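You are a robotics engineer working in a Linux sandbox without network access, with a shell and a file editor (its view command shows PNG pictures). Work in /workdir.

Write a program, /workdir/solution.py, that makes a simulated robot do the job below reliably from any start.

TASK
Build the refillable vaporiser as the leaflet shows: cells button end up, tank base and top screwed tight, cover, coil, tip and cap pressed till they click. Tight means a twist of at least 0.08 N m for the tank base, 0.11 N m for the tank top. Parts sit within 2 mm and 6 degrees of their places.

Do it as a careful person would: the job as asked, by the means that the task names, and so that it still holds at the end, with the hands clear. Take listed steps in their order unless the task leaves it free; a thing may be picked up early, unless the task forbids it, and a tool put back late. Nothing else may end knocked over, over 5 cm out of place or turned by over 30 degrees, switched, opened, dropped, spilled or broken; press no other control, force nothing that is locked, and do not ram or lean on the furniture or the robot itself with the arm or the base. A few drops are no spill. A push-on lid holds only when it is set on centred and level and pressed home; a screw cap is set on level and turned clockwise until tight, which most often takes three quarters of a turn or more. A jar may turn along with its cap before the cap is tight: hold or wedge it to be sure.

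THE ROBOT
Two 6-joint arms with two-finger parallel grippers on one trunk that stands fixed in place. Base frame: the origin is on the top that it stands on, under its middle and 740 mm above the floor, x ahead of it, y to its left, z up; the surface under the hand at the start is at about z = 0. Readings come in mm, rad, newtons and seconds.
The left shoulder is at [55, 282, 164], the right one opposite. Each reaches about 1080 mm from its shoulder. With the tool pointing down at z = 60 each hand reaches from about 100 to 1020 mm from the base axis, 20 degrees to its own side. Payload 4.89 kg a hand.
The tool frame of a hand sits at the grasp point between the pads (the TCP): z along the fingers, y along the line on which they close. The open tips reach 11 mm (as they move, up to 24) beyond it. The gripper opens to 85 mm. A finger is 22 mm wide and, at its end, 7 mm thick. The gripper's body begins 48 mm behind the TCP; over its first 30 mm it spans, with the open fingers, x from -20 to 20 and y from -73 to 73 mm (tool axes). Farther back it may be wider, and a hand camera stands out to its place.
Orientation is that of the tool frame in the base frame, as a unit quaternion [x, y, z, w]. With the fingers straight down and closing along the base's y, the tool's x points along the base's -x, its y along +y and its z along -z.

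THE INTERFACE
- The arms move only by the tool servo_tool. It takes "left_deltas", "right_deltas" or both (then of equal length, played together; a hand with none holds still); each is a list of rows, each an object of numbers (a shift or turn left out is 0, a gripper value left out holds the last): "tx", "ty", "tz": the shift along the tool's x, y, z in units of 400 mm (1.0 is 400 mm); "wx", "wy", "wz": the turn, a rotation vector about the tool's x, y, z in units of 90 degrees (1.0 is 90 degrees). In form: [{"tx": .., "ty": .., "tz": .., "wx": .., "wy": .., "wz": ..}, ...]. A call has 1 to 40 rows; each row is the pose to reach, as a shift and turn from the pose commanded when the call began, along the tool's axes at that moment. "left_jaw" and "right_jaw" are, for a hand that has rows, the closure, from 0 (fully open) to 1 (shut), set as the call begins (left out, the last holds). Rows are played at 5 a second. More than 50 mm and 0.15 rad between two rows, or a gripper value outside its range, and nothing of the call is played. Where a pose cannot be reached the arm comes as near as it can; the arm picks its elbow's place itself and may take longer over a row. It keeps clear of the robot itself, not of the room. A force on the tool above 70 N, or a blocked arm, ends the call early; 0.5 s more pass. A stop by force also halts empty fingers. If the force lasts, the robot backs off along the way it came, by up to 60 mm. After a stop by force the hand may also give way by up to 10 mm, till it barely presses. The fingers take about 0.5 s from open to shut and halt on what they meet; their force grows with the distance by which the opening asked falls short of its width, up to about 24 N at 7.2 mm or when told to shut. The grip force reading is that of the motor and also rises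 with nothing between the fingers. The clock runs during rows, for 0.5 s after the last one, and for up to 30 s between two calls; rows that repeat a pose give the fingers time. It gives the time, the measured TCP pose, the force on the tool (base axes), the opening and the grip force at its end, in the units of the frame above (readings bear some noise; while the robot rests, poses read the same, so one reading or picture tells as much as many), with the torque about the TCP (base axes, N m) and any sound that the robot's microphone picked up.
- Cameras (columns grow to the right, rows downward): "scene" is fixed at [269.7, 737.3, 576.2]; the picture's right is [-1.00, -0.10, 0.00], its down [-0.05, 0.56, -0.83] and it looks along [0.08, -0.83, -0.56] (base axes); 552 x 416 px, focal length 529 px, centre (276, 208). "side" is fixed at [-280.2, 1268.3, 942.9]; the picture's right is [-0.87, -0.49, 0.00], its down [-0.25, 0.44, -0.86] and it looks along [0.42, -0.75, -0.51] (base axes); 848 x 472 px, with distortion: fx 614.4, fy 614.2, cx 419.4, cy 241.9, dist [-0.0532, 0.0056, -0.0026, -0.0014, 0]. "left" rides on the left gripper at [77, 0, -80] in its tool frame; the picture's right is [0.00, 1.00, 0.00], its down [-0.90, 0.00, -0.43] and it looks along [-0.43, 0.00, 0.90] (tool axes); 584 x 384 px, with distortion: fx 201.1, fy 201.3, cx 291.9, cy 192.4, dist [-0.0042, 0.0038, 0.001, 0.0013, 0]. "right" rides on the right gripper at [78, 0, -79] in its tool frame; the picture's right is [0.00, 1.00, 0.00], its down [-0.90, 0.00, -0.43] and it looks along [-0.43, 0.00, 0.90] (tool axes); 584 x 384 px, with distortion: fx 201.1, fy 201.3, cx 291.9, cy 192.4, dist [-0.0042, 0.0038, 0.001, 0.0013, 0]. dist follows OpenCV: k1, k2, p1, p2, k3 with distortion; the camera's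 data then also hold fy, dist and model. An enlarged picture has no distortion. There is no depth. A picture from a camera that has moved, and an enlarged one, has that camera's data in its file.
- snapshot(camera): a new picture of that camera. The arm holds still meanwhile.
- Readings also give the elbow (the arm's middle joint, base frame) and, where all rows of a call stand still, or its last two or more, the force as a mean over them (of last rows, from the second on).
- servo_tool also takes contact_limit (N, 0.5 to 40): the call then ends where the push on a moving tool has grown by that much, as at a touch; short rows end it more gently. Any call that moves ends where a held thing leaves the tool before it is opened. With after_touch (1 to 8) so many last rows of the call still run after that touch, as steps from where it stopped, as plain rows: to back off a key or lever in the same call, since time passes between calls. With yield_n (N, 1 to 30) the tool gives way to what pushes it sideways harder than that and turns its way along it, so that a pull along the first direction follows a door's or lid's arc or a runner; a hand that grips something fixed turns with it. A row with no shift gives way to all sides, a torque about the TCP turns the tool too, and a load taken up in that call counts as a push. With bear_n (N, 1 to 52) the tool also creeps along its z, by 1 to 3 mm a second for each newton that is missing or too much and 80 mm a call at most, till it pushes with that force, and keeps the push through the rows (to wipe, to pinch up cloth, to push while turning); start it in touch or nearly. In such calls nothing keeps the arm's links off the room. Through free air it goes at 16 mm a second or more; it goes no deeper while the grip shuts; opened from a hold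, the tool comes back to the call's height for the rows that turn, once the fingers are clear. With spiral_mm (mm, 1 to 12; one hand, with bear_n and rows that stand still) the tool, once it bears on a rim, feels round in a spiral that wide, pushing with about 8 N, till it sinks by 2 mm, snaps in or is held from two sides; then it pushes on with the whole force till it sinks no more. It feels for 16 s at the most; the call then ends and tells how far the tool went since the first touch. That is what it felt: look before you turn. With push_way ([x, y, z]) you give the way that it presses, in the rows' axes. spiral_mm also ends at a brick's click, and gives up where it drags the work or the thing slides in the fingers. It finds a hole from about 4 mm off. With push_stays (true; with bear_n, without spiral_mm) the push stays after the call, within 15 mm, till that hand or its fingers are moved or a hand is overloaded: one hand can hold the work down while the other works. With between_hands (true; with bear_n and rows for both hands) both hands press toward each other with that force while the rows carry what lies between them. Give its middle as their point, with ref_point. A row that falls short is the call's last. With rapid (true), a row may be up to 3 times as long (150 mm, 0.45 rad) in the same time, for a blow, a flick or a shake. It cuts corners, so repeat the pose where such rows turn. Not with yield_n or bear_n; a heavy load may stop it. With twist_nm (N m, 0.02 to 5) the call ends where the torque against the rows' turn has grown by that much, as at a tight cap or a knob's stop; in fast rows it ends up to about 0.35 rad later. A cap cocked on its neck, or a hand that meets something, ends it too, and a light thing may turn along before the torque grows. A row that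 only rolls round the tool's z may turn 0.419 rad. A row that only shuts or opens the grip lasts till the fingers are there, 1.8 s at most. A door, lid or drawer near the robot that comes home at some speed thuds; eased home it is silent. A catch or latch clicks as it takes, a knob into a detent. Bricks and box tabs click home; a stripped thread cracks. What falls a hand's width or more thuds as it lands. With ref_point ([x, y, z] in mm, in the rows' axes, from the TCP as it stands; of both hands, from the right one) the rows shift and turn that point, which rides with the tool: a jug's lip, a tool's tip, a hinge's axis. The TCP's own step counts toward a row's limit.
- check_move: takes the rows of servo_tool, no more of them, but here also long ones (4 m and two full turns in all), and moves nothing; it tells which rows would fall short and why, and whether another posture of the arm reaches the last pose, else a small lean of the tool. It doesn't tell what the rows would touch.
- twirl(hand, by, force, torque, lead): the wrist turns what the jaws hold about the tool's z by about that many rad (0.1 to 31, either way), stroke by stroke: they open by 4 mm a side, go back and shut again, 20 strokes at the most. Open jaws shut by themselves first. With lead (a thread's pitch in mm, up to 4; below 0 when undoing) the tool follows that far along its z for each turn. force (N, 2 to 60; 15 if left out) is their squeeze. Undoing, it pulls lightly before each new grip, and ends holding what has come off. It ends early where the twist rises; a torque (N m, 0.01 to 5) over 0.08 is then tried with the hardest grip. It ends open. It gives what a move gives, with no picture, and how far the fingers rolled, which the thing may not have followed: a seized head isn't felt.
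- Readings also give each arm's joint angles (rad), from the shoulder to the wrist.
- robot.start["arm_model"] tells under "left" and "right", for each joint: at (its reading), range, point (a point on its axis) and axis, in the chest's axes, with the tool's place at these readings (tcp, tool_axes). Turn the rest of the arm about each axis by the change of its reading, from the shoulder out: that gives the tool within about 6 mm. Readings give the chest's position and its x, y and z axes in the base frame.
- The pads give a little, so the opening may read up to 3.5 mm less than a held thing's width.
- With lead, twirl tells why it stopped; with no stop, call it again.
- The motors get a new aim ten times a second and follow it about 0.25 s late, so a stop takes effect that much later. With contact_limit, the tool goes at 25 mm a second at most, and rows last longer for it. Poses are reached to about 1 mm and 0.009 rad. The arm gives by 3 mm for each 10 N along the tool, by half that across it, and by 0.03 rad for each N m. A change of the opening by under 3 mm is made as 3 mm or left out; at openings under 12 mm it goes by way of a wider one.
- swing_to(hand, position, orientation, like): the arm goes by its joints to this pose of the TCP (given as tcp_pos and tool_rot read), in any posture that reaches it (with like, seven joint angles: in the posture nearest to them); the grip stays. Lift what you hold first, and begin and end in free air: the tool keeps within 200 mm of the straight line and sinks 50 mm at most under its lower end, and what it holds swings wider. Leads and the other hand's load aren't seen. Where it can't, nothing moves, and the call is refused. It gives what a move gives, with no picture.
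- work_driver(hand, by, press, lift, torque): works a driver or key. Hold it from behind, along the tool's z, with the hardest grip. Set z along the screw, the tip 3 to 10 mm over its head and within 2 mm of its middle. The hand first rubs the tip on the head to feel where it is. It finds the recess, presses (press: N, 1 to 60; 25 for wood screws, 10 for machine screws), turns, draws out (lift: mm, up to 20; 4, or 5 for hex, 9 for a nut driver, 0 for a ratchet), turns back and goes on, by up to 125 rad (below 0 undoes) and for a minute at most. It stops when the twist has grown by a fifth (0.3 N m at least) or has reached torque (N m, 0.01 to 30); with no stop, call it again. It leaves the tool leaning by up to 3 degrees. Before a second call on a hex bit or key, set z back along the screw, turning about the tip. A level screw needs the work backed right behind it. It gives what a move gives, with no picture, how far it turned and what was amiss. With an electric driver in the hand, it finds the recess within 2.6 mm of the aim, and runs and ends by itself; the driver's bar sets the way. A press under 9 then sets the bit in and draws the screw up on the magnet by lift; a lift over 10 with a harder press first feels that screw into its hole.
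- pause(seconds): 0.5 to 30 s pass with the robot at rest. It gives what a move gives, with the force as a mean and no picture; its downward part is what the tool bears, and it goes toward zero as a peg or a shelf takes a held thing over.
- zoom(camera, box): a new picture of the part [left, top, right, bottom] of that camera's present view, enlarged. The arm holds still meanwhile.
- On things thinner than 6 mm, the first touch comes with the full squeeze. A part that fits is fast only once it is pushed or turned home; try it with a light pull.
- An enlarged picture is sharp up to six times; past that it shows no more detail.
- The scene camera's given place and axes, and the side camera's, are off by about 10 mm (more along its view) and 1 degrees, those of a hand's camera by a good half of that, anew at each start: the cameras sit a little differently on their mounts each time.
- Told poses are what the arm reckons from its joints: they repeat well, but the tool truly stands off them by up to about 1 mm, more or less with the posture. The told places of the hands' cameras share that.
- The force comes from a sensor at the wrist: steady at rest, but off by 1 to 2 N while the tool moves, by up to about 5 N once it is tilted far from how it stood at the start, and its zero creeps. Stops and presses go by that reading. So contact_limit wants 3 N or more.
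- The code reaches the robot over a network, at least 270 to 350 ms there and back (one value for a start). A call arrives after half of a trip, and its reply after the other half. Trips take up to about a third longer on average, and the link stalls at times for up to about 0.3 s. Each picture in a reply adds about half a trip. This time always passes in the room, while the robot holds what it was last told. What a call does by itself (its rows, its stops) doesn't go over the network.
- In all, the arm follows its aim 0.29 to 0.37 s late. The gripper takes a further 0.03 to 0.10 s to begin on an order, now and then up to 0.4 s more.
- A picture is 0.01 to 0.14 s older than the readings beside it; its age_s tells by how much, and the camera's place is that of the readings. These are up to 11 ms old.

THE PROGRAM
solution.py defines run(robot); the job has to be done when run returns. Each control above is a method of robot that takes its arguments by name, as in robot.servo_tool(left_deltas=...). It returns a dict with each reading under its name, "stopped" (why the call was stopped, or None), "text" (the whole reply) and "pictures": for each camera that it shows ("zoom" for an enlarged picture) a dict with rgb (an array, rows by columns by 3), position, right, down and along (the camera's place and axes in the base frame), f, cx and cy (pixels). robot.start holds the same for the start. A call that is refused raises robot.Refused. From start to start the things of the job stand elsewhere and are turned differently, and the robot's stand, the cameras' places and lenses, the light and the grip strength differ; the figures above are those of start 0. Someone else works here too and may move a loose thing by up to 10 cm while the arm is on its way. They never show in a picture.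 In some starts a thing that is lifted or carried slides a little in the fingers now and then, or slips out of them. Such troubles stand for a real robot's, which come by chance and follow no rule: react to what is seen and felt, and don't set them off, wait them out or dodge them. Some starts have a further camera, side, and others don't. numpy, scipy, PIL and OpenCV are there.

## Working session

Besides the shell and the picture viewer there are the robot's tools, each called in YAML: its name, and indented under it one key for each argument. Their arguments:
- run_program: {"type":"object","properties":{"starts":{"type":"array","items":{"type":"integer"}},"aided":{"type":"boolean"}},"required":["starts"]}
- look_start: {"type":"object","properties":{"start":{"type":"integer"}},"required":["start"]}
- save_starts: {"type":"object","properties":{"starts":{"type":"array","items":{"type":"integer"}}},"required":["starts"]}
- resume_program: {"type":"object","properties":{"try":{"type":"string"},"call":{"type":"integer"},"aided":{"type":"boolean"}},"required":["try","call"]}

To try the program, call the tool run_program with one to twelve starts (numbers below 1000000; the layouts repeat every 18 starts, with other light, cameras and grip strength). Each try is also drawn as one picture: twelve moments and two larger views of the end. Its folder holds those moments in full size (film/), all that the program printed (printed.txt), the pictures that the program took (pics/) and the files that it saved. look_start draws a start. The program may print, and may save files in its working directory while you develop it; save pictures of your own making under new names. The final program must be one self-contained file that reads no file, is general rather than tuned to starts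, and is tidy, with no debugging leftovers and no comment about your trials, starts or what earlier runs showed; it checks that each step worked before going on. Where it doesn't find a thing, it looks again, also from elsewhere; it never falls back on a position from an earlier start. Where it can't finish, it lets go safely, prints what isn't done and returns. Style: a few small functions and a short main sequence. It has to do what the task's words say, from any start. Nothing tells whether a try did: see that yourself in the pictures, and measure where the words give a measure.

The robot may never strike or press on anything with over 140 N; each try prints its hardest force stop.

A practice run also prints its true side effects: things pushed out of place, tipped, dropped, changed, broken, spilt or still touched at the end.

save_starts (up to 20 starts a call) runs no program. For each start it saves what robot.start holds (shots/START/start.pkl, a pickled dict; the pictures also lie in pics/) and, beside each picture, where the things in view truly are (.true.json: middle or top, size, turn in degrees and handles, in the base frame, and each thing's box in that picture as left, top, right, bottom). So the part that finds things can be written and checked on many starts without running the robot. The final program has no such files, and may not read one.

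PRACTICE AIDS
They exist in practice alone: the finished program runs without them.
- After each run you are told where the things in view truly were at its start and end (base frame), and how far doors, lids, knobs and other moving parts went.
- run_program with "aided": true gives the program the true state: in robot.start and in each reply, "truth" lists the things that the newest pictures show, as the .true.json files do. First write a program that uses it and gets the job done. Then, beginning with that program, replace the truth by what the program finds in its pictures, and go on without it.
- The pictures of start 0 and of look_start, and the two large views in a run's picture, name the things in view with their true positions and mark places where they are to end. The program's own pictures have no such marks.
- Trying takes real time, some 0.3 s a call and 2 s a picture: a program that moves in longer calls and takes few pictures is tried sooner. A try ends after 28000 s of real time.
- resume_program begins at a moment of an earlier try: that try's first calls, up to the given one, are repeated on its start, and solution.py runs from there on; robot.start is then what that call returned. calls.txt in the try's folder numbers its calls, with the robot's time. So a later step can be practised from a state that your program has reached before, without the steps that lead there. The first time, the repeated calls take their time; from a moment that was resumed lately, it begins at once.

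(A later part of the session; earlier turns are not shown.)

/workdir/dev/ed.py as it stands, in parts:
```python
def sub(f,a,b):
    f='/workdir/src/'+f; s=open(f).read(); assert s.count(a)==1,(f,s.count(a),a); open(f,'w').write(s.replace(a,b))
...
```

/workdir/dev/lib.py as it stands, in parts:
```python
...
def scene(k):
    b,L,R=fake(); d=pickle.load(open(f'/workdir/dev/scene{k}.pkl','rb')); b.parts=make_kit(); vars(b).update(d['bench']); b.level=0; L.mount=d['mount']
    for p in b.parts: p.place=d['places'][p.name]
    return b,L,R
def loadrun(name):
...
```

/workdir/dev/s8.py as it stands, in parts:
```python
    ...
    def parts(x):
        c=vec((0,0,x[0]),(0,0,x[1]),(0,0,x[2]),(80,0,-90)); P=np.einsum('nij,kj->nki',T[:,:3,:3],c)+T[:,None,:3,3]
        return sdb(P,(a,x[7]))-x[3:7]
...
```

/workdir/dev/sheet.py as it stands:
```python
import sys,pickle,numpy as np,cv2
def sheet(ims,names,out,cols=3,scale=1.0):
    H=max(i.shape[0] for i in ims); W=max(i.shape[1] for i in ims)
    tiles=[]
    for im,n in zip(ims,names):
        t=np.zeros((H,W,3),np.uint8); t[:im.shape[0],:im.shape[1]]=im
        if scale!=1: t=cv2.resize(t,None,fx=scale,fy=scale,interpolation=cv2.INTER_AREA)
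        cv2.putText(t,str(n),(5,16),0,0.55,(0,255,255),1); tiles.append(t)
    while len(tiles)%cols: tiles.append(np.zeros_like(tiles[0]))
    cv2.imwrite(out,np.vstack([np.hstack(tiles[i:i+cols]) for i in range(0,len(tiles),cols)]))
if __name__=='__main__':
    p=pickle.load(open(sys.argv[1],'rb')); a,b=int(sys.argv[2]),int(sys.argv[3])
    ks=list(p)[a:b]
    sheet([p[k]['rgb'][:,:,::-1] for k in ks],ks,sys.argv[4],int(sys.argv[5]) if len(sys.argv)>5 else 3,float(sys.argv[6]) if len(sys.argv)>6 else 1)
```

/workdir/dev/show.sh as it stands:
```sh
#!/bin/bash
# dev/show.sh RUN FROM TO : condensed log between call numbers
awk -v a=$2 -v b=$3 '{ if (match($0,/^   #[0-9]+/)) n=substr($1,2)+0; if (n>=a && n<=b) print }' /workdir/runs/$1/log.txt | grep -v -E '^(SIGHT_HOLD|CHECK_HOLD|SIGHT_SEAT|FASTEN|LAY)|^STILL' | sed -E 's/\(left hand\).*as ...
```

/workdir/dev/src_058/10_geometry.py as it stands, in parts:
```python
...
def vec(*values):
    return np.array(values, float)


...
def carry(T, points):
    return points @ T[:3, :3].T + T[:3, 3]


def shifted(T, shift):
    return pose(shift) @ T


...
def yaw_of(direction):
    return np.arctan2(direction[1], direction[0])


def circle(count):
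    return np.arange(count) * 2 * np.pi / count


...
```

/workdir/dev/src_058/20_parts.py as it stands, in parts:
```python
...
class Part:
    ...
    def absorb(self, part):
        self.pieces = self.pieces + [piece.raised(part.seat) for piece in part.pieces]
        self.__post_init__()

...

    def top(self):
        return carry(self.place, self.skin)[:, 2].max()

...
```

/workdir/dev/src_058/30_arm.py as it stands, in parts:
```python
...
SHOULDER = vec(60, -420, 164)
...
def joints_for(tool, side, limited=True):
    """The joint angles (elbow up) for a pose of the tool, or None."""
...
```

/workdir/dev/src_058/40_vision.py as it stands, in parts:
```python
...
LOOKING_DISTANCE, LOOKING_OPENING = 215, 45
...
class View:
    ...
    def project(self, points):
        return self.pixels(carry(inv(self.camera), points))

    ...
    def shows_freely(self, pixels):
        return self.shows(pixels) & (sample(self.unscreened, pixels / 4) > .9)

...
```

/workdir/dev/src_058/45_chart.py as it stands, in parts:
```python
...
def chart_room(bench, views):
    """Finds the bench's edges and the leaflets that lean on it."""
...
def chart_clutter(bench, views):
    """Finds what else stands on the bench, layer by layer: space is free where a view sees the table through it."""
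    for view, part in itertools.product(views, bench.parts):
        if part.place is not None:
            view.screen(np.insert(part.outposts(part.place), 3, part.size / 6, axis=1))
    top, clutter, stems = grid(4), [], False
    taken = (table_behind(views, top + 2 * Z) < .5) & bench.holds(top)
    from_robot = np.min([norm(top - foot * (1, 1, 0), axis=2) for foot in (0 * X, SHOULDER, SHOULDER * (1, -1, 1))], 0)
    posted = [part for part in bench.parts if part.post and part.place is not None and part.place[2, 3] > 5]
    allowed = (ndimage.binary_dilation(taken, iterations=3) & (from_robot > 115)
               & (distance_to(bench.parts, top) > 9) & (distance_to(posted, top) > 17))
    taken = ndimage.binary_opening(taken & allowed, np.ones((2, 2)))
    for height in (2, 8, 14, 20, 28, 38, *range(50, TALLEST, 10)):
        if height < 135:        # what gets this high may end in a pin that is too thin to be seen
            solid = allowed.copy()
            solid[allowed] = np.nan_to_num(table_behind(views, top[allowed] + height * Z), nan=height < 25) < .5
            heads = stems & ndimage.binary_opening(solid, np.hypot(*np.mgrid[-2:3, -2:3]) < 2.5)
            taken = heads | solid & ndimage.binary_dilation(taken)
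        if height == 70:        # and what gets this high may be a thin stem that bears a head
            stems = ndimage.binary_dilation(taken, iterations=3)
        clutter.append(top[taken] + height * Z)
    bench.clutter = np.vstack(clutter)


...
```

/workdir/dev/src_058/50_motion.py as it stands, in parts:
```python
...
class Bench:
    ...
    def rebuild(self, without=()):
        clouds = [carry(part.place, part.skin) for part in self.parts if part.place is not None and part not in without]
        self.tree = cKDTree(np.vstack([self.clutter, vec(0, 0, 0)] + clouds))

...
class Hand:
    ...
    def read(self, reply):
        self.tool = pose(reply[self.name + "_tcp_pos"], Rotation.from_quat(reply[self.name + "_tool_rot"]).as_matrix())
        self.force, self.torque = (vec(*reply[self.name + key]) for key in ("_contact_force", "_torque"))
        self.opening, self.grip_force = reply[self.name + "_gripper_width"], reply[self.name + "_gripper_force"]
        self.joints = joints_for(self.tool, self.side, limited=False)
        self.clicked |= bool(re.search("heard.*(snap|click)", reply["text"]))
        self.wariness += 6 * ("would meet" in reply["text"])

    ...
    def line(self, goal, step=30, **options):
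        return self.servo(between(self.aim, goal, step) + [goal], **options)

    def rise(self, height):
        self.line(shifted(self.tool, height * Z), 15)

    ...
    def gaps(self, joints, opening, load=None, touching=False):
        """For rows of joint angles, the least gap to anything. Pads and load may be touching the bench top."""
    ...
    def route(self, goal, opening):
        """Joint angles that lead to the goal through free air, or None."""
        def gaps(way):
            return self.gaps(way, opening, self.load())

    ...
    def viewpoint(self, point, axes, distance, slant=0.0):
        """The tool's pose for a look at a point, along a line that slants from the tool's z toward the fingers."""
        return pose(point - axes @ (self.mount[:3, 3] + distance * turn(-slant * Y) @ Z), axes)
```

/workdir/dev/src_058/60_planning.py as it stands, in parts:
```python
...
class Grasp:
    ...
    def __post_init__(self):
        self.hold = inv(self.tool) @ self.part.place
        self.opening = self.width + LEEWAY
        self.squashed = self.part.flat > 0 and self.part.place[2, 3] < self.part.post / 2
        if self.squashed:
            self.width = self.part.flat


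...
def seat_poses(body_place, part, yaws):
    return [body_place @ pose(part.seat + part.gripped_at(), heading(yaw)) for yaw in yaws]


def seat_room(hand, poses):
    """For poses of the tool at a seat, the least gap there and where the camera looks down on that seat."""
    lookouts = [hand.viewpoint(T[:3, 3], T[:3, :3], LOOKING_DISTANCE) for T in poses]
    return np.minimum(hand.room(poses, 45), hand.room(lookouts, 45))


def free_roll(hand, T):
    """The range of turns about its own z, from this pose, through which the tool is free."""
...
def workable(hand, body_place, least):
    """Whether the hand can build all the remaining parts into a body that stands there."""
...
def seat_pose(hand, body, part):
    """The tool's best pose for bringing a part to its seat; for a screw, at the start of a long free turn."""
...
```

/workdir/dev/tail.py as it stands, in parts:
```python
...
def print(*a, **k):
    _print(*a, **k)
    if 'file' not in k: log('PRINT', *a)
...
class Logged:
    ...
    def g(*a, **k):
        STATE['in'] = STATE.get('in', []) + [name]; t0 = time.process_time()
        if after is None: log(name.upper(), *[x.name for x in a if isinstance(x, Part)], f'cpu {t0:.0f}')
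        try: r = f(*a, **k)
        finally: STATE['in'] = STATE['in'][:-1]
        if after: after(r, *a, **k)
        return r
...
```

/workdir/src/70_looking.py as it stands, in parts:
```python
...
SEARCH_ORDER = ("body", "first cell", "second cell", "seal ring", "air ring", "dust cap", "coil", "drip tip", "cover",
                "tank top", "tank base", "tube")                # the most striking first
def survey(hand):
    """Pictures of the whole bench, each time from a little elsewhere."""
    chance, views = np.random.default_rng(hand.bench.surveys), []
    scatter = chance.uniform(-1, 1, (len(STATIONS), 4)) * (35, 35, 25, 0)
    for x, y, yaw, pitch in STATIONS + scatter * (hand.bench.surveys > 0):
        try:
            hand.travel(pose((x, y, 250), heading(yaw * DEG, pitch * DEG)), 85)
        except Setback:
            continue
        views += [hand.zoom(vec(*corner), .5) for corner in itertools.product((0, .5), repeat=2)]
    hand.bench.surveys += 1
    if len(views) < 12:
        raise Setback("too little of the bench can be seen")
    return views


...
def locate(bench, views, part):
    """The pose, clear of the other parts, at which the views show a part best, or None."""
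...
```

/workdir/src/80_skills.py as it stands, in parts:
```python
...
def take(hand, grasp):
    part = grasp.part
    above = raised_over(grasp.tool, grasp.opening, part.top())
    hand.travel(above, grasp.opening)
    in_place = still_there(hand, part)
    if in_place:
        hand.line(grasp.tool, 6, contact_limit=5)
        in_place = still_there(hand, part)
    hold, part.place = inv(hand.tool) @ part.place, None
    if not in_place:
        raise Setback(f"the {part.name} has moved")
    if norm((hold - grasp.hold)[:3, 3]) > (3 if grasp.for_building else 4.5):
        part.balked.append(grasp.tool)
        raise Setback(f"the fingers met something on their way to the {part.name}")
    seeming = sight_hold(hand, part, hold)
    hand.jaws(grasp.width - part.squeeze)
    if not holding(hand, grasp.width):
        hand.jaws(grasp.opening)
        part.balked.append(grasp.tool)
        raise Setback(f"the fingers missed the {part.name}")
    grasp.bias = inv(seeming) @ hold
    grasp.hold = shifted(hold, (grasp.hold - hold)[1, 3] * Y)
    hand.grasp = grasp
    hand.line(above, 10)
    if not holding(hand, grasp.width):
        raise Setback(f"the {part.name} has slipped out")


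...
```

View /tmp/s.png

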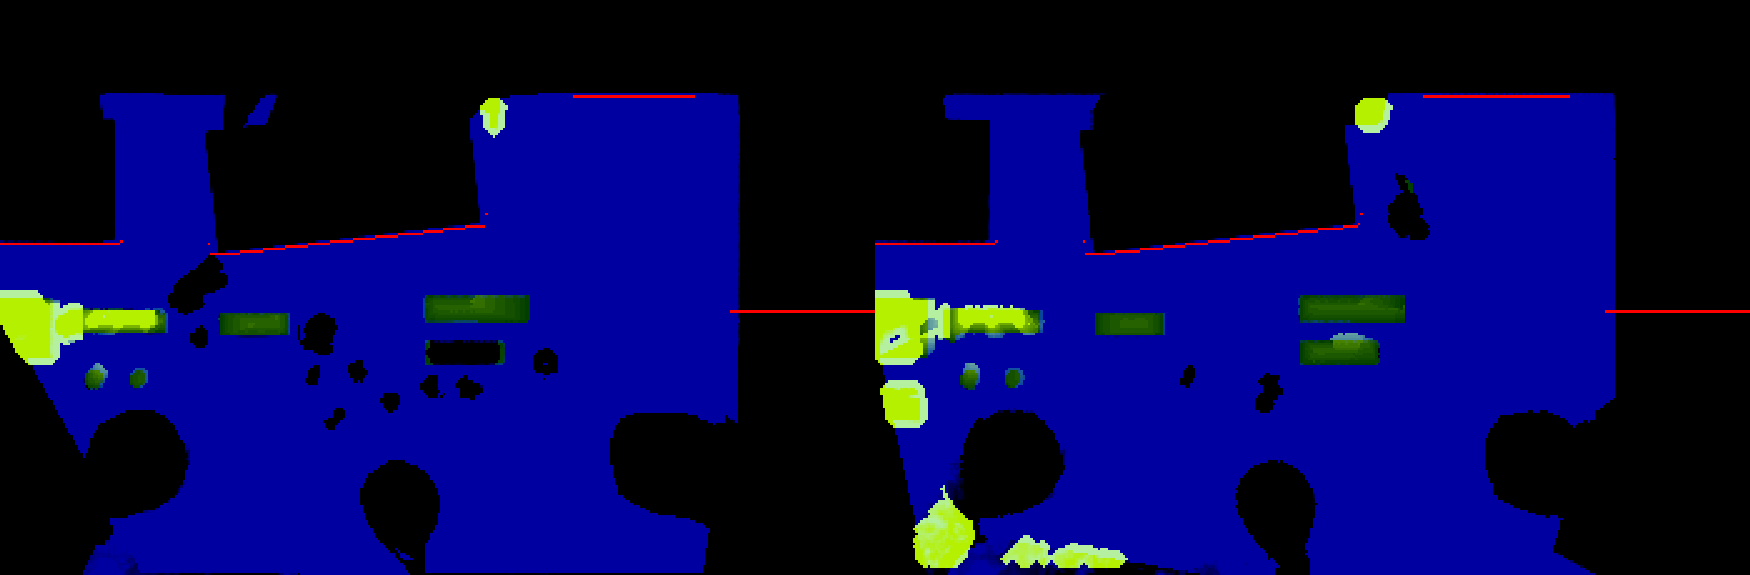

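```bash
cd /workdir; cat > /tmp/v.py <<'E'
exec(open('/workdir/dev/lib.py').read())
sys.path.insert(0,'/workdir/dev')
from sheet import sheet
b,L,V,fits=loadrun('059_start118')
second=[n for n in V.ns if 484<n<519]; ims=[];names=[]
for n in second:
    v=V[n]; pts=vec((-70,330,0),(-40,560,0),(170,600,0),(-80,230,0)); px=v.project(pts)
    if v.shows_freely(px).any():
        im=v.rgb[:,:,::-1].copy()
        for q in px: cv2.circle(im,tuple(int(c) for c in np.clip(q,-999,9999)),5,(255,0,255),1)
        ims.append(im); names.append(n)
sheet(ims,names,'/tmp/s.png',3,.8)
E
python3 /tmp/v.py; bash dev/show.sh 059_start113 60 160 | grep -v -E '^ (fit|search)' | tail -60
```

```text
 grasp building=True pitch -0>0 w 18.0 at [352.5 190.6 79.4] yaw 0
TAKE
 #103 t214 l4 jaw=30 p 352.5 190.3 103 F 0.3 0.4 0 w 30.0 0.0 
 #105 t217 l5 contact=5 p 352.4 190.2 79.4 F -0.4 -0.4 0.5 w 30.0 0.1 
 #108 t220 l2 jaw=9 p 352.4 190.3 79.6 F -0.6 -0.2 0.5 w 18.1 24.3 
 #109 t222 l4 p 352.5 190 103.4 F -0.1 -0.1 -0.9 w 18.1 23.8 
 #110 t225 l9 p 166 194.1 168.7 F -0.1 -0.1 -0.8 w 18.1 24.1 
 slide 0.4
SLIP_IN second cell
 #113 t228 l2 p 166.2 193.9 168.6 F 0.4 -0.4 -0.5 w 18.1 24.3 
 #114 t236 l36 contact=4 p 166.6 193.6 85.6 F -0.9 0.1 1.3 w 18.1 24.8 stopped in row 36 changed by as much as was asked
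 #115 t238 l2 jaw=30 p 166.6 193.6 85.6 F -0.7 -0.2 0.3 w 29.7 0.1 
TAMP body second cell
 #116 t240 l3 p 165.5 193.5 106.1 F -0.6 0.2 -0.1 w 30.0 0.0 
 #117 t241 l2 jaw=0 p 165.4 193.5 106.6 F -0.8 0.3 -0.3 w 0.0 28.8 
 #118 t243 l2 p 166.5 193.3 106.5 F -0.6 0.4 -0.2 w 0.0 28.6 
 #119 t246 l9 contact=4 p 166.5 193.5 94.6 F -0.2 0.4 1.7 w 0.0 24.8 stopped in row 9 changed by as much as was asked
 #120 t248 l8 bear=9 p 166.7 193.2 94.4 F -1.9 1 9 w 0.0 24.8 
 #121 t250 l2 p 166.7 193.2 94.6 F -0.6 0.5 1.5 w 0.0 25.5 
 #122 t251 l2 p 165.9 194.2 107.1 F -0.8 0.3 0 w 0.0 27.7 
 #123 t253 l3 p 165.5 194.3 132.6 F -0.7 -0.5 -0.9 w 0.0 28.4 
 #124 t256 l6 jaw=45 p 239.1 149.8 212.5 F -0.9 0.7 0.5 w 45.6 0.3 
 grasp building=True pitch -0>0 w 32.0 at [319.6 -1. 27.6] yaw -95
INSPECT cover
 #126 t261 l13 jaw=45 p 313.4 -74.1 144.6 F -0.6 1 0.6 w 45.6 0.2 
 #128 t264 l6 jaw=45 p 323.2 28.9 117.8 F -0.1 -0.7 0.2 w 45.6 0.0 
 identify cover 0.43 [319.3 -1. 0. ] yaw -95.2 (vs truth@129 [-0.7 0. -0.3] tilt 0 yaw -95.0)
 measure k[26, 27] cover 0:0.67 0:0.67 0:0.67 180:0.50 180:0.50 180:0.50 180:0.50 0:0.35 [319.6 -1.3 0. ] yaw -95.2 (vs truth@129 [-0.4 -0.3 -0.3] tilt 0 yaw -95.0)
 #130 check_move every row is in reach
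 grasp building=True pitch -0>0 w 32.0 at [319.6 -1.3 27.6] yaw -95
TAKE
 #131 t271 l5 jaw=44 p 319.6 -1.1 51.6 F -0.3 0.7 0.6 w 45.6 0.0 
 #133 t274 l6 contact=5 p 319.2 -1.2 27.3 F -0.6 -0.1 1 w 45.6 0.1 
 #136 t278 l2 jaw=23 p 319.1 -1.2 27.4 F -0.5 -0.6 0.4 w 32.1 34.8 
 #137 t280 l4 p 319.3 -1.1 52 F -0.4 -0.1 -0.6 w 32.1 34.3 
 #138 t284 l13 p 177.5 187.9 118.4 F -0.5 -0.4 0 w 32.1 34.6 
 slide 0.2
SLIP_IN cover
 #141 t287 l2 p 177.4 187.8 118.4 F -0.1 -0.5 0.2 w 32.1 34.8 
 #142 t291 l15 contact=4 p 176.3 187.4 89 F 0.2 0 0.9 w 32.1 34.0 stopped in row 14 changed by as much as was asked
 #143 t292 l2 jaw=44 p 176.2 187.4 88.9 F 0.1 -0.4 0.1 w 44.0 0.0 
TAMP body cover
 #144 t294 l3 p 177 187.1 111.3 F -0.7 -0.8 -0.8 w 44.0 0.0 
 #145 t296 l2 jaw=0 p 177 187.1 111.2 F -0.7 -0.8 -0.8 w 0.0 25.9 
 #146 t298 l2 p 177 187.1 111.2 F -0.4 -0.6 -0.7 w 0.0 25.9 
 #147 t300 l9 contact=4 p 177.2 187.3 100.9 F -0.3 0.1 0.9 w 0.0 24.9 stopped in row 8 changed by as much as was asked
 #148 t303 l8 bear=12 p 177.6 187.5 100.7 F -2.7 0.2 11.8 w 0.0 25.2 
 #149 t305 l8 bear=20 p 177.4 187.1 100.6 F -2 2.2 19.6 w 0.0 25.0 
 #150 t308 l8 bear=30 p 177.3 187 99.4 F -6.5 5 29.4 w 0.0 24.5 heard: snap
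 #151 t310 l2 p 177 187.5 99.7 F 1.1 -1.5 3.2 w 0.0 25.0 
 #152 t311 l2 p 175.4 187.7 111.2 F -1.1 0 0 w 0.0 25.7 
 #153 t313 l3 p 175.2 187.9 135.6 F 0 0.4 -0.8 w 0.0 26.5 
PRINT Setback: the left arm finds no free way
RECOVER body
 #154 t316 l4 p 175 188.1 174.6 F -0.3 -0.7 -1.3 w 0.0 26.3 
PRINT Setback: the left arm finds no free way
RECOVER body
 #155 t320 l4 p 175.1 188.1 214.1 F 0 0.5 -0.7 Tz -0.05 w 0.0 26.0 
FIND_PARTS
 #156 t323 l9 jaw=85 p 330.1 402.8 249.4 F 0.4 -0.6 0 w 84.8 0.1 
```

View /tmp/s.png

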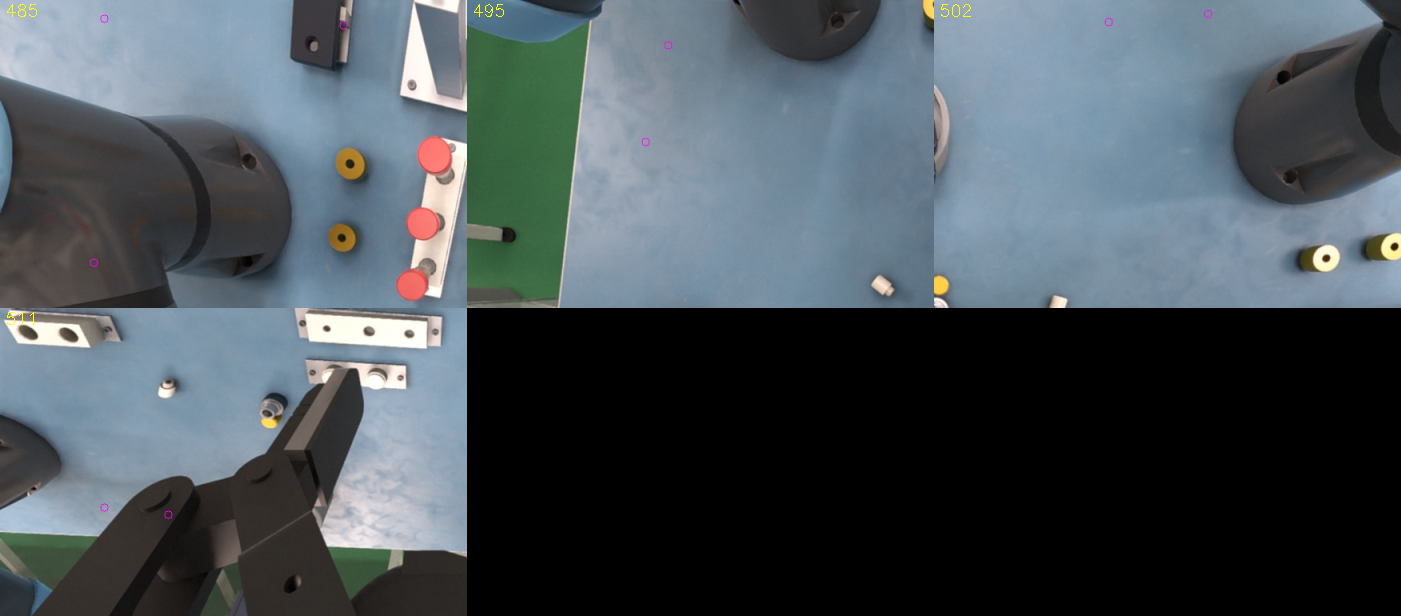

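```bash
cd /workdir; bash dev/show.sh 059_start113 410 575 | grep -v -E '^ (search|identify (body|dust|drip|tank|tube))|jaw=85' | cut -c1-160 | head -120
```

```text
 #410 t1019 l21 jaw=45 p 285.7 -208 113 F 1.2 0.1 -2.9 Tz -0.05 w 45.1 0.0 
 #412 t1023 l10 jaw=45 p 324.1 -112.3 59.3 F 1.2 -0.3 -1.3 Tz -0.12 w 45.1 0.0 
 identify seal ring 0.39 [ 233.7 -230.5 14. ] yaw 0.0 (vs truth@413 [-0.3 0.5 -0.2] tilt 0 yaw -90.0)
 measure k[134, 135] seal ring 0:0.53 0:0.22 [ 233.6 -230.7 14. ] yaw 0.0 (vs truth@413 [-0.4 0.3 -0.2] tilt 0 yaw -90.0)
 #414 check_move every row is in reach
 grasp building=False pitch -40>-40 w 28.8 at [ 240.2 -228. 38.3] yaw 22
TAKE
 #415 t1037 l22 jaw=40.8 p 263.8 -218.1 57.6 F 1.3 0.7 -2.7 w 41.3 0.1 
 fit k[136] still_there seal ring borne 0.46 moved [ 0. -0.28 0.03] 0.0deg -> [ 233.7 -231. 14. ] yaw -0.0 (vs truth@416 [-0.3 -0. -0.2] tilt 0 yaw -90.0)
 #417 t1040 l7 contact=5 p 240.3 -228.1 37.6 F 1.6 0.8 -2.3 w 41.3 0.0 
 fit k[137] still_there seal ring borne 0.49 moved [ 0.08 -0.28 0.01] 0.0deg -> [ 233.7 -231. 14. ] yaw 0.0 (vs truth@418 [-0.3 -0. -0.2] tilt 0 yaw -90.0)
 fit k[138] sight_hold seal ring borne 0.57 moved [-1.12 -0.33 1.53] 0.7deg -> [ 233.6 -231.1 12.1] yaw -0.0 z[0.011, 0.005, 1.0] (vs truth@419 [-0.3 -0.1 -2.1]
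 fit k[139] sight_hold seal ring borne 0.57 moved [-0.09 -0.33 -0.22] 1.0deg -> [ 233.6 -231.1 12. ] yaw 0.0 z[0.019, 0.008, 1.0] (vs truth@419 [-0.4 -0.1 -2.2]
 #420 t1043 l2 jaw=27.3 p 240.4 -228 37.7 F 1.3 1 -2.4 Tz 0.05 w 28.4 4.3 
 #421 t1045 l5 p 263.6 -217.4 57.3 F 0.4 -0.2 -2.6 Tz -0.06 w 27.3 0.0 
PRINT Setback: the seal ring has slipped out
RECOVER body
 #422 t1047 l2 jaw=40.8 p 263.7 -217.5 57.9 F 0.4 -0.4 -2.5 Tz -0.08 w 41.3 0.1 
 #423 t1049 l4 p 263.6 -217.2 97.9 F 0.8 0.2 -3.1 Tz -0.06 w 41.3 0.0 
FIND_PARTS
 identify seal ring 0.41 [ 234. -229.7 14. ] yaw 0.0 (vs truth@438 [ 0. 0.3 -0.2] tilt 1 yaw -90.0)
INSPECT body
 #439 t1086 l19 jaw=45 p 407.7 146.9 255.9 F 0 -0.4 -0.3 Tz -0.05 w 45.1 0.0 
 #441 t1088 l6 jaw=45 p 394.8 249.2 228.6 F -0.7 -0.1 0.6 Tz -0.05 w 44.8 0.1 
 measure k[140, 141] body 0:0.73 0:0.55 0:0.25 0:0.53 0:0.17 0:0.19 [398.8 219.7 0. ] yaw -85.6 (vs truth@442 [-0.2 0.7 0. ] tilt 0 yaw -86.0)
 #443 t1096 l6 jaw=45 p 406.4 121.1 255.2 F 0 0.5 0.2 Tz -0.05 w 45.1 0.0 
 fit k[142] sight_seat body borne 0.65 moved [-0.02 0.09 0. ] 0.4deg -> [399. 219.8 0. ] yaw -85.6 (vs truth@444 [0. 0.8 0. ] tilt 0 yaw -86.0)
 fit k[143] sight_seat body borne 0.67 moved [0.02 0.01 0. ] 0.0deg -> [399. 219.9 0. ] yaw -85.6 (vs truth@444 [0. 0.9 0. ] tilt 0 yaw -86.0)
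 grasp building=False pitch 35>35 w 28.8 at [ 228.8 -229.7 38.9] yaw 0
INSPECT seal ring
 #445 t1104 l19 jaw=45 p 234.3 -302.8 152.5 F -0.4 0.1 0.3 Tz -0.05 w 44.8 0.0 
 #447 t1108 l16 jaw=45 p 208.6 -214.5 125.9 F -0.6 0 0.6 w 44.8 0.2 
 identify seal ring 0.32 [ 233.7 -230.5 14. ] yaw 0.0 (vs truth@448 [-0.3 -0.5 -0.2] tilt 1 yaw -90.0)
 measure k[144, 145] seal ring 0:0.54 0:0.34 [ 234.1 -230.5 14. ] yaw 0.0 (vs truth@448 [ 0.1 -0.5 -0.2] tilt 1 yaw -90.0)
 #449 check_move every row is in reach
 grasp building=False pitch 35>35 w 28.8 at [ 228.9 -230.5 38.9] yaw 0
TAKE
 #450 t1114 l12 jaw=40.8 p 205.8 -230.4 59.1 F -1.8 -0.5 1.4 w 40.8 0.1 
 fit k[146] still_there seal ring borne 0.32 moved [-0.14 0.14 -0.25] 0.0deg -> [ 233.9 -230.3 13.7] yaw 0.0 (vs truth@451 [-0.1 -0.3 -0.5] tilt 1 yaw -90.0)
 #452 t1117 l7 contact=5 p 229.1 -230.8 38.8 F -1.7 0.1 1.2 Tz -0.05 w 40.8 0.0 
 fit k[147] still_there seal ring borne 0.33 moved [0.01 0.14 0.03] 0.0deg -> [ 234.1 -230.4 14. ] yaw 0.0 (vs truth@453 [ 0.1 -0.4 -0.2] tilt 1 yaw -90.0)
 fit k[148] sight_hold seal ring borne 0.34 moved [-0. 0.15 0.04] 0.0deg -> [ 234.1 -230.3 14. ] yaw -0.0 z[-0.0, -0.0, 1.0] (vs truth@454 [ 0.1 -0.3 -0.2] tilt
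 fit k[149] sight_hold seal ring borne 0.31 moved [ 0.13 0.05 -0. ] 0.8deg -> [ 234.4 -230.4 13.8] yaw 0.0 z[-0.023, -0.0, 1.0] (vs truth@454 [ 0.3 -0.4 -0.4] t
 #455 t1120 l2 jaw=27.3 p 228.9 -230.4 39 F -2.8 0.6 0.9 Tz -0.08 w 28.4 4.7 
 #456 t1122 l5 p 206.1 -229.9 58.9 F -1.7 0.2 0.2 Tz -0.06 w 26.7 0.1 
PRINT Setback: the seal ring has slipped out
RECOVER body
 #457 t1124 l2 jaw=40.8 p 206.3 -229.9 58.9 F -1.4 0 0.5 Tz -0.05 w 40.8 0.0 
 #458 t1126 l4 p 206.1 -229.8 99.3 F -1.2 0 0.4 w 41.3 0.0 
FIND_PARTS
 identify seal ring 0.43 [ 233.9 -230.7 14. ] yaw 0.0 (vs truth@493 [ 0.9 0.3 -0.2] tilt 2 yaw -93.0)
INSPECT body
 #494 t1201 l16 jaw=45 p 406.7 147.4 255.4 F -0.8 0.2 -0.3 Tz -0.06 w 45.1 0.1 
 #496 t1204 l6 jaw=45 p 397.1 249.6 229.4 F -0.3 0.1 0.2 Tz -0.05 w 45.1 0.0 
 measure k[150, 151] body 0:0.76 0:0.56 0:0.32 0:0.21 0:0.18 0:0.16 [398.6 219.6 0. ] yaw -85.4 (vs truth@497 [-0.4 0.6 0. ] tilt 0 yaw -86.0)
 #498 t1213 l6 jaw=45 p 407.3 120.7 255 F -0.7 1.3 -0.5 Tz -0.06 w 45.1 0.0 
 fit k[152] sight_seat body borne 0.65 moved [0.12 0.01 0. ] 0.2deg -> [398.7 219.8 0. ] yaw -85.5 (vs truth@499 [-0.3 0.8 0. ] tilt 0 yaw -86.0)
 fit k[153] sight_seat body borne 0.65 moved [-0.01 0.04 0. ] 0.0deg -> [398.7 219.9 0. ] yaw -85.5 (vs truth@499 [-0.3 0.9 0. ] tilt 0 yaw -86.0)
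 grasp building=True pitch -0>0 w 28.8 at [ 233.9 -230.7 37.3] yaw -90
INSPECT seal ring
 #500 t1220 l19 jaw=45 p 233.4 -303.7 152.9 F 0 0.6 0.7 Tz -0.05 w 45.1 0.0 
 #502 t1223 l5 jaw=45 p 234.2 -200.6 126.2 F 0.4 0.3 0.2 Tz -0.05 w 45.1 0.0 
 identify seal ring 0.34 [ 233.3 -230.5 14. ] yaw 0.0 (vs truth@503 [ 0.3 0.5 -0.2] tilt 2 yaw -93.0)
 measure k[154, 155] seal ring 0:0.53 0:0.32 [ 233.4 -230.9 14. ] yaw 0.0 (vs truth@503 [ 0.4 0.1 -0.2] tilt 2 yaw -93.0)
 #504 check_move every row is in reach
 grasp building=True pitch -0>0 w 28.8 at [ 233.4 -230.9 37.3] yaw -90
TAKE
 #505 t1227 l6 jaw=40.8 p 233.3 -230.5 57.9 F -0.3 1.2 -0.3 Tz -0.05 w 41.3 0.0 
 fit k[156] still_there seal ring borne 0.47 moved [ 0.1 0.36 -0.17] 0.0deg -> [ 233.5 -230.5 13.8] yaw 0.0 (vs truth@506 [ 0.5 0.5 -0.4] tilt 2 yaw -93.0)
 #507 t1230 l5 contact=5 p 233.1 -230.4 37.6 F -0.2 0.5 0.6 w 41.3 0.0 
 fit k[157] still_there seal ring borne 0.48 moved [ 0.06 0.31 -0.15] 0.0deg -> [ 233.5 -230.6 13.9] yaw 0.0 (vs truth@508 [ 0.5 0.4 -0.3] tilt 2 yaw -93.0)
 fit k[158] sight_hold seal ring borne 0.49 moved [-0.05 0.07 0.68] 0.3deg -> [ 233.5 -230.9 13.3] yaw 0.0 z[-0.0, 0.005, 1.0] (vs truth@509 [ 0.5 0.1 -0.9] til
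 fit k[159] sight_hold seal ring borne 0.48 moved [-0.07 0.07 0.27] 0.6deg -> [ 233.5 -231. 13.2] yaw 0.0 z[-0.0, 0.011, 1.0] (vs truth@509 [ 0.5 0.1 -1. ] tilt
 #510 t1233 l2 jaw=27.3 p 233.4 -230.5 37.7 F 0.8 0.8 0.5 w 28.4 3.9 
 #511 t1234 l3 p 233.1 -230.8 57.4 F -1.2 0.4 -0.6 Tz -0.07 w 28.4 3.9 
 #512 t1240 l22 p 401.3 193.8 157.1 F -0.4 0.4 0.1 w 28.4 3.6 
 fit k[160] still_there body borne 0.64 moved [ 0.19 -0.04 0.03] 0.0deg -> [398.9 219.8 0. ] yaw -85.5 z[-0.0, -0.0, 1.0] (vs truth@513 [-0.1 0.8 0. ] tilt 0 ya
 fit k[161] sight_hold seal ring borne 0.41 moved [ 0.01 -0.15 0.78] 0.3deg -> [401.3 193.3 132. ] yaw 4.1 z[-0.001, 0.009, 1.0] (vs truth@514 [ 0.3 0.3 -1.2] t
 fit k[162] sight_hold seal ring borne 0.41 moved [ 0.03 -0.14 -0.3 ] 0.8deg -> [401.2 193.8 133.6] yaw 4.1 z[0.006, -0.084, 0.996] (vs truth@514 [0.2 0.7 0.4] 
 slide 0.8
 #515 t1245 l12 p 401.2 194.6 125.5 F -0.1 0.1 0.7 Tz -0.05 w 28.4 3.8 
 #516 t1247 l2 jaw=40.8 p 401.2 194.6 125.6 F -0.3 0.5 0.3 Tz -0.05 w 41.3 0.1 
TAMP body seal ring
 #517 t1248 l2 p 401.5 193.8 138.5 F 0 1 -0.4 Tz -0.08 w 41.3 0.0 
 #518 t1250 l2 jaw=17 p 401.5 193.8 138.4 F -0.1 0.5 -0.5 Tz -0.08 w 17.3 0.0 
 #519 t1252 l2 p 400.5 193.9 138.5 F -0.4 0.4 -0.2 Tz -0.07 w 17.3 0.1 
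 #520 t1254 l10 contact=4 p 400.4 193.9 129 F -0.7 0.9 1.3 w 17.3 0.2 stopped in row 8 changed by as much as was asked
 #521 t1257 l8 bear=10 p 400.5 193.4 128 F -2.6 0.9 7.7 w 17.6 1.4 
 #522 t1260 l8 bear=20 p 400.9 193.4 125.8 F -3.5 0.8 18.8 w 14.0 3.0 
 #523 t1262 l2 p 401.2 193.8 125.8 F 0.3 0.4 0 w 17.3 0.1 stopped in row 2 the held thing left the tool
 #524 t1263 l2 p 401.1 193.9 138.1 F -0.9 0 -0.1 Tz -0.07 w 17.3 0.1 
 #525 t1267 l14 p 401.1 193.6 138.9 F -0.5 0.5 -0.5 Tz -0.07 w 17.3 0.0 
 #526 t1270 l10 contact=4 p 400.8 194.4 126 F -1.3 0.4 1.2 Tz -0.05 w 17.3 0.1 stopped in row 9 changed by as much as was asked
 #527 t1272 l8 bear=10 p 401 194.2 125.8 F -0.8 1.1 8.2 w 17.3 0.0 
 #528 t1275 l8 bear=20 p 401.2 193.9 125.5 F -3.6 1.7 21.2 w 18.1 2.3 
 #529 t1276 l2 p 400.9 194.1 125.9 F 0.4 1.2 3.8 w 17.3 0.1 
 #530 t1278 l2 p 400.2 194 137.7 F -1.1 0 -0.7 Tz -0.07 w 17.3 0.0 
 #531 t1280 l3 p 399.8 194.1 162.3 F -0.1 0.6 -0.4 Tz -0.07 w 17.3 0.0 
SEEN_OFF seal ring
 #533 t1283 l7 jaw=45 p 473.3 201 254.8 F -0.4 -0.1 -0.7 Tz -0.05 w 45.1 0.1 
 fit k[163] sight_seat body borne 0.59 moved [-0.03 0.11 0. ] 0.1deg -> [399. 219.7 0. ] yaw -85.6 (vs truth@534 [-0. 0.7 0. ] tilt 0 yaw -85.0)
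 fit k[164] sight_seat body borne 0.84 moved [0.01 0.07 0. ] 0.0deg -> [399. 219.8 0. ] yaw -85.6 (vs truth@534 [-0. 0.8 0. ] tilt 0 yaw -85.0)
 grasp building=True pitch -0>0 w 28.0 at [255.8 -42.2 35.9] yaw 0
INSPECT tube
 #535 t1289 l12 jaw=45 p 329.5 -41.2 149.2 F 0.2 0.1 0 w 45.1 0.0 
 #537 t1292 l8 jaw=45 p 226 -41.9 123.4 F 0 0.2 0.7 Tz -0.06 w 45.1 0.0 
 measure k[165, 166] tube 0:0.57 90:0.23 90:0.22 [255.7 -42.7 0. ] yaw 0.0 (vs truth@538 [-0.3 0.3 0. ] tilt 0 yaw 100.0)
 #539 check_move every row is in reach
 grasp building=True pitch -0>0 w 28.0 at [255.7 -42.7 35.9] yaw 0
TAKE
 #540 t1296 l5 jaw=40 p 255.7 -42.9 63 F -1.2 0.2 0.8 w 40.0 0.1 
 fit k[167] still_there tube borne 0.69 moved [-0.55 0.07 -0.26] 0.0deg -> [255.1 -42.6 -0.3] yaw -0.0 (vs truth@541 [-0.9 0.4 -0.3] tilt 0 yaw 100.0)
 #542 t1299 l6 contact=5 p 255.9 -43 35.9 F 0 0.2 0.1 w 40.0 0.0 
 fit k[168] still_there tube borne 0.70 moved [-0.56 0.06 -0.27] 0.0deg -> [255.1 -42.6 -0.3] yaw -0.0 (vs truth@543 [-0.9 0.4 -0.3] tilt 0 yaw 100.0)
 fit k[169] sight_hold tube borne 0.71 moved [0.01 0.1 1.08] 0.0deg -> [255.7 -42.6 -1.1] yaw 0.0 z[-0.0, 0.0, 1.0] (vs truth@544 [-0.3 0.4 -1.1] tilt 0 yaw 100
 fit k[170] sight_hold tube borne 0.71 moved [0.01 0.09 0.08] 0.0deg -> [255.7 -42.6 -1.1] yaw 0.0 z[-0.0, 0.0, 1.0] (vs truth@544 [-0.3 0.4 -1.1] tilt 0 yaw 10
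 #545 t1303 l2 jaw=19 p 255.9 -43.1 35.9 F -0.1 0.3 0.6 w 27.5 34.0 
 #546 t1305 l4 p 255.6 -42.8 63.2 F 0 0.4 -0.3 Tz -0.07 w 27.5 34.4 
 #547 t1309 l15 p 401.1 193.9 169.2 F -0.7 0.1 0.3 w 27.5 34.2 
 fit k[171] still_there body borne 0.59 moved [ 0.16 -0.19 0.07] 0.0deg -> [399.1 219.6 0.1] yaw -85.6 z[-0.0, -0.0, 1.0] (vs truth@548 [0.1 0.6 0.1] tilt 0 yaw
```

```bash
cd /workdir; cat > /tmp/v.py <<'E'
exec(open('/workdir/dev/lib.py').read())
for k in range(18):
    b,L,R=scene(k); c=b.clutter; low=c[(c[:,0]<100)]
    print(k,'minx part',min(round(p.place[0,3]) for p in b.parts),'clutter x<100',len(low), (low[:,0].min(),low[:,2].max(),np.unique((low[:,1]//100)*100)) if len(low) else '')
E
python3 /tmp/v.py
```

```text
0 minx part 99 clutter x<100 0 
1 minx part 215 clutter x<100 0 
2 minx part 257 clutter x<100 0 
3 minx part 164 clutter x<100 1991 (np.float64(20.0), np.float64(180.0), array([-700., -600.]))
4 minx part 156 clutter x<100 0 
5 minx part 75 clutter x<100 0 
6 minx part 74 clutter x<100 0 
7 minx part 139 clutter x<100 0 
8 minx part 36 clutter x<100 0 
9 minx part 10 clutter x<100 0 
10 minx part 139 clutter x<100 0 
11 minx part 183 clutter x<100 0 
12 minx part -29 clutter x<100 0 
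13 minx part 68 clutter x<100 0 
14 minx part 51 clutter x<100 1330 (np.float64(32.0), np.float64(180.0), array([-600.]))
15 minx part 123 clutter x<100 0 
16 minx part 26 clutter x<100 0 
17 minx part 81 clutter x<100 0 
```

```bash
cd /workdir; cp -r src dev/src_059; cat > /tmp/e.py <<'E'
import sys; sys.path.insert(0,'dev')
from ed import sub
sub('45_chart.py','''    allowed = (ndimage.binary_dilation(taken, iterations=3) & (from_robot > 115)
''','''    allowed = (ndimage.binary_dilation(taken, iterations=3) & (from_robot > 115) & (top[..., 0] > SHOULDER[0])
''')
sub('50_motion.py','''        clouds = [carry(part.place, part.skin) for part in self.parts if part.place is not None and part not in without]
''','''        clouds = [carry(part.place, part.skin) - down * Z for part in self.parts if part.place is not None and part not in without
                  for down in np.arange(0, 1 + part.on_post() * part.post, 5)]
''')
sub('20_parts.py','''    def top(self):
''','''    def on_post(self):
        return self.post > 0 and self.place is not None and self.place[2, 3] > self.post / 2

    def top(self):
''')
sub('45_chart.py','''    posted = [part for part in bench.parts if part.post and part.place is not None and part.place[2, 3] > 5]
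''','''    posted = [part for part in bench.parts if part.on_post()]
''')
sub('60_planning.py','''self.part.flat > 0 and self.part.place[2, 3] < self.part.post / 2''','''self.part.flat > 0 and not self.part.on_post()''')
sub('70_looking.py','''    if len(views) < 12:
''','''    if len(views) < 12:
        hand.bench.clutter = np.zeros((0, 3))       # a chart that bars the way everywhere can't be right
''')
sub('80_skills.py','''    hand.grasp = grasp
    hand.line(above, 10)
''','''    hand.grasp = grasp
    if part.post:
        hand.rise(10)
    hand.line(above, 10)
''')
E
python3 /tmp/e.py; cat > /tmp/w.py <<'E'
exec(open('/workdir/dev/lib.py').read())
for k in range(18):
    b,L,R=scene(k); body=b.parts[0]; b.rebuild([body]); out=[]
    for part in b.parts[1:]:
        poses=seat_poses(body.place,part,circle(part.headings)); g=seat_room(L,poses)
        free=[T for T,x in zip(poses,g) if x>=4]
        out.append(f'{g.max():.0f}'+(f'({max([np.ptp(free_roll(L,T)) for T in free],default=0):.1f})' if part.twist else ''))
    print(k,body.place[:2,3].round(),workable(L,body.place,4),' '.join(out),flush=True)
E
python3 /tmp/w.py; python3 dev/r118.py | grep -E 'workable|clutter'
```

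```text
0 [365. 112.] True 30 30 30 30(5.7) 30 30 30 30 30(5.7) 30 30
1 [408. 106.] True 30 30 30 30(5.7) 30 30 30 30 30(5.7) 30 30
2 [257. 113.] True 30 30 30 30(5.8) 30 30 30 30 30(5.8) 30 30
3 [365. -14.] True 30 30 30 30(5.7) 30 30 30 30 30(5.7) 30 30
4 [351.  20.] True 30 30 30 30(5.8) 30 30 30 30 30(5.8) 30 30
5 [163. 195.] True 30 7 19 30(2.2) 30 30 30 30 30(2.6) 30 30
6 [ 375. -109.] False -9 6 -3 30(4.8) 30 30 30 30 30(5.7) 30 30
7 [161.  23.] True 30 30 30 30(5.7) 30 30 30 30 30(5.7) 30 30
8 [186. 156.] True 30 30 30 30(5.8) 30 30 30 30 30(5.8) 30 30
9 [  24. -203.] True 11 25 22 13(5.7) 13 17 15 18 21(5.7) 23 24
10 [338. 321.] False 30 17 28 11(1.7) 11 22 15 24 30(2.0) 30 30
11 [183.  63.] True 30 30 30 30(5.8) 30 30 30 30 30(5.8) 30 30
12 [277.  17.] True 30 30 30 30(5.8) 30 30 30 30 30(5.8) 30 30
13 [147. 161.] True 30 30 30 30(5.7) 30 30 30 30 30(5.7) 30 30
14 [ 149. -269.] False -14 2 -5 30(4.8) 30 30 30 30 30(5.8) 30 30
15 [220. -21.] True 30 30 30 30(5.7) 30 30 30 30 30(5.7) 30 30
16 [268.  43.] False 3 4 5 30(5.8) 30 30 30 30 30(5.8) 30 30
17 [231. 104.] True 25 30 30 30(5.7) 30 30 30 30 30(5.7) 30 30
5 front -108.0 back 636.0 right -532.0 unseen (150, np.float32(628.0)) clutter 22008 180.0
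workable True
485 front -100.0 back 636.0 right -532.0 unseen (150, np.float32(636.0)) clutter 28645 180.0
workable True
```

```bash
cd /workdir; cat > dev/r113.py <<'E'
exec(open('/workdir/dev/lib.py').read())
b,L,V,fits=loadrun('059_start113')
def chart(ns,upto):
    views=[V[n] for n in ns]
    chart_room(b,views)
    for p in sorted(b.parts,key=lambda part: SEARCH_ORDER.index(part.name)): p.place=locate(b,views,p)
    chart_clutter(b,views+[V[n] for n in V.ns[28:40]]); b.level=0
    body=b.parts[0]
    for p in b.parts[1:1+upto]: body.absorb(p); b.parts.remove(p)
    return views
chart(V.ns[:28],3)
body=b.parts[0]; base=b.parts[1]; print(body.place[:3,3], np.degrees(yaw_of(body.place[:3,0])))
v=V[140]; L.tool=shifted(v.tool,vec(175,188,135.6)-v.tool[:3,3]); L.joints=joints_for(L.tool,1,False); L.opening=0; L.aim=L.tool
print(L.joints)
b.rebuild([body,base]); poses=seat_poses(body.place,base,circle(24)); gaps=seat_room(L,poses)
print(gaps.round()); print([tuple(np.round(free_roll(L,T),1).tolist()) for T in poses])
S=seat_pose(L,body,base); k=int(np.argmin([norm(S-T) for T in poses])); print('chosen',k)
b.rebuild()
for k,S in enumerate(poses):
    if gaps[k]>0:
        top=carry(body.place,vec(*base.seat[:2],body.height)); G=L.viewpoint(top,S[:3,:3],LOOKING_DISTANCE); j=joints_for(G,1)
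        w=L.route(j,45); print(k,j,L.gaps(vec(L.joints,j),45),None if w is None else len(w))
E
python3 dev/r113.py
```

```text
[162.63 196.43   0.  ] 149.14332446811468
[ 0.57 -0.62  2.53  1.91  1.57  0.01]
[-999.   30.   30.   30.   29.   21.   19.   21.   20.    4.   -6.  -13.  -17.  -13.   -0.   18.   29.   21.   19.   10.   -5.  -10.   -4.   12.]
[(0.0, 0.0), (-2.0, 0.0), (-1.7, 0.2), (-1.5, 0.5), (-1.2, 0.8), (-1.0, 1.0), (-0.7, 1.3), (-0.4, 1.6), (-0.2, 1.8), (0.0, 2.1), (0.0, 0.0), (0.0, 0.0), (0.0, 0.0), (0.0, 0.0), (-2.3, 0.0), (-2.0, 0.1), (-1.8, 0.4), (-1.5, 0.6), (-1.2, 0.9), (-1.0, 1.2), (-0.7, 1.4), (-0.4, 1.7), (-0.2, 2.0), (0.0, 2.2)]
chosen 8
1 [ 0.74 -0.98  2.41  1.44  1.57 -2.68] [30.31 30.31] 108
2 [ 0.84 -0.89  2.4   1.51  1.57 -2.31] [30.31 30.31] 94
3 [ 0.9  -0.81  2.39  1.58  1.57 -1.99] [30.31 30.31] 81
4 [ 0.93 -0.73  2.37  1.64  1.57 -1.7 ] [30.31 30.31] 69
5 [ 0.93 -0.67  2.35  1.68  1.57 -1.44] [30.31 30.31] 59
6 [ 0.91 -0.62  2.33  1.72  1.57 -1.2 ] [30.31 30.31] 49
7 [ 0.87 -0.58  2.32  1.74  1.57 -0.98] [30.31 30.31] 40
8 [ 0.82 -0.55  2.31  1.75  1.57 -0.76] [30.31 30.31] 32
9 [ 0.77 -0.54  2.3   1.76  1.57 -0.56] [30.31 30.31] 23
15 [ 0.32 -0.74  2.37  1.63  1.57  0.57] [30.31 30.31] 23
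16 [ 0.25 -0.82  2.39  1.57  1.57  0.75] [30.31 30.31] 30
17 [ 0.17 -0.9   2.4   1.5   1.57  0.94] [30.31 30.31] 38
18 [ 0.11 -0.99  2.41  1.42  1.57  1.14] [30.31 16.64] 45
19 [ 0.06 -1.08  2.42  1.34  1.57  1.35] [30.31 -7.55] None
23 [ 0.4  -1.14  2.42  1.28  1.57  2.75] [30.31 -9.22] None
```

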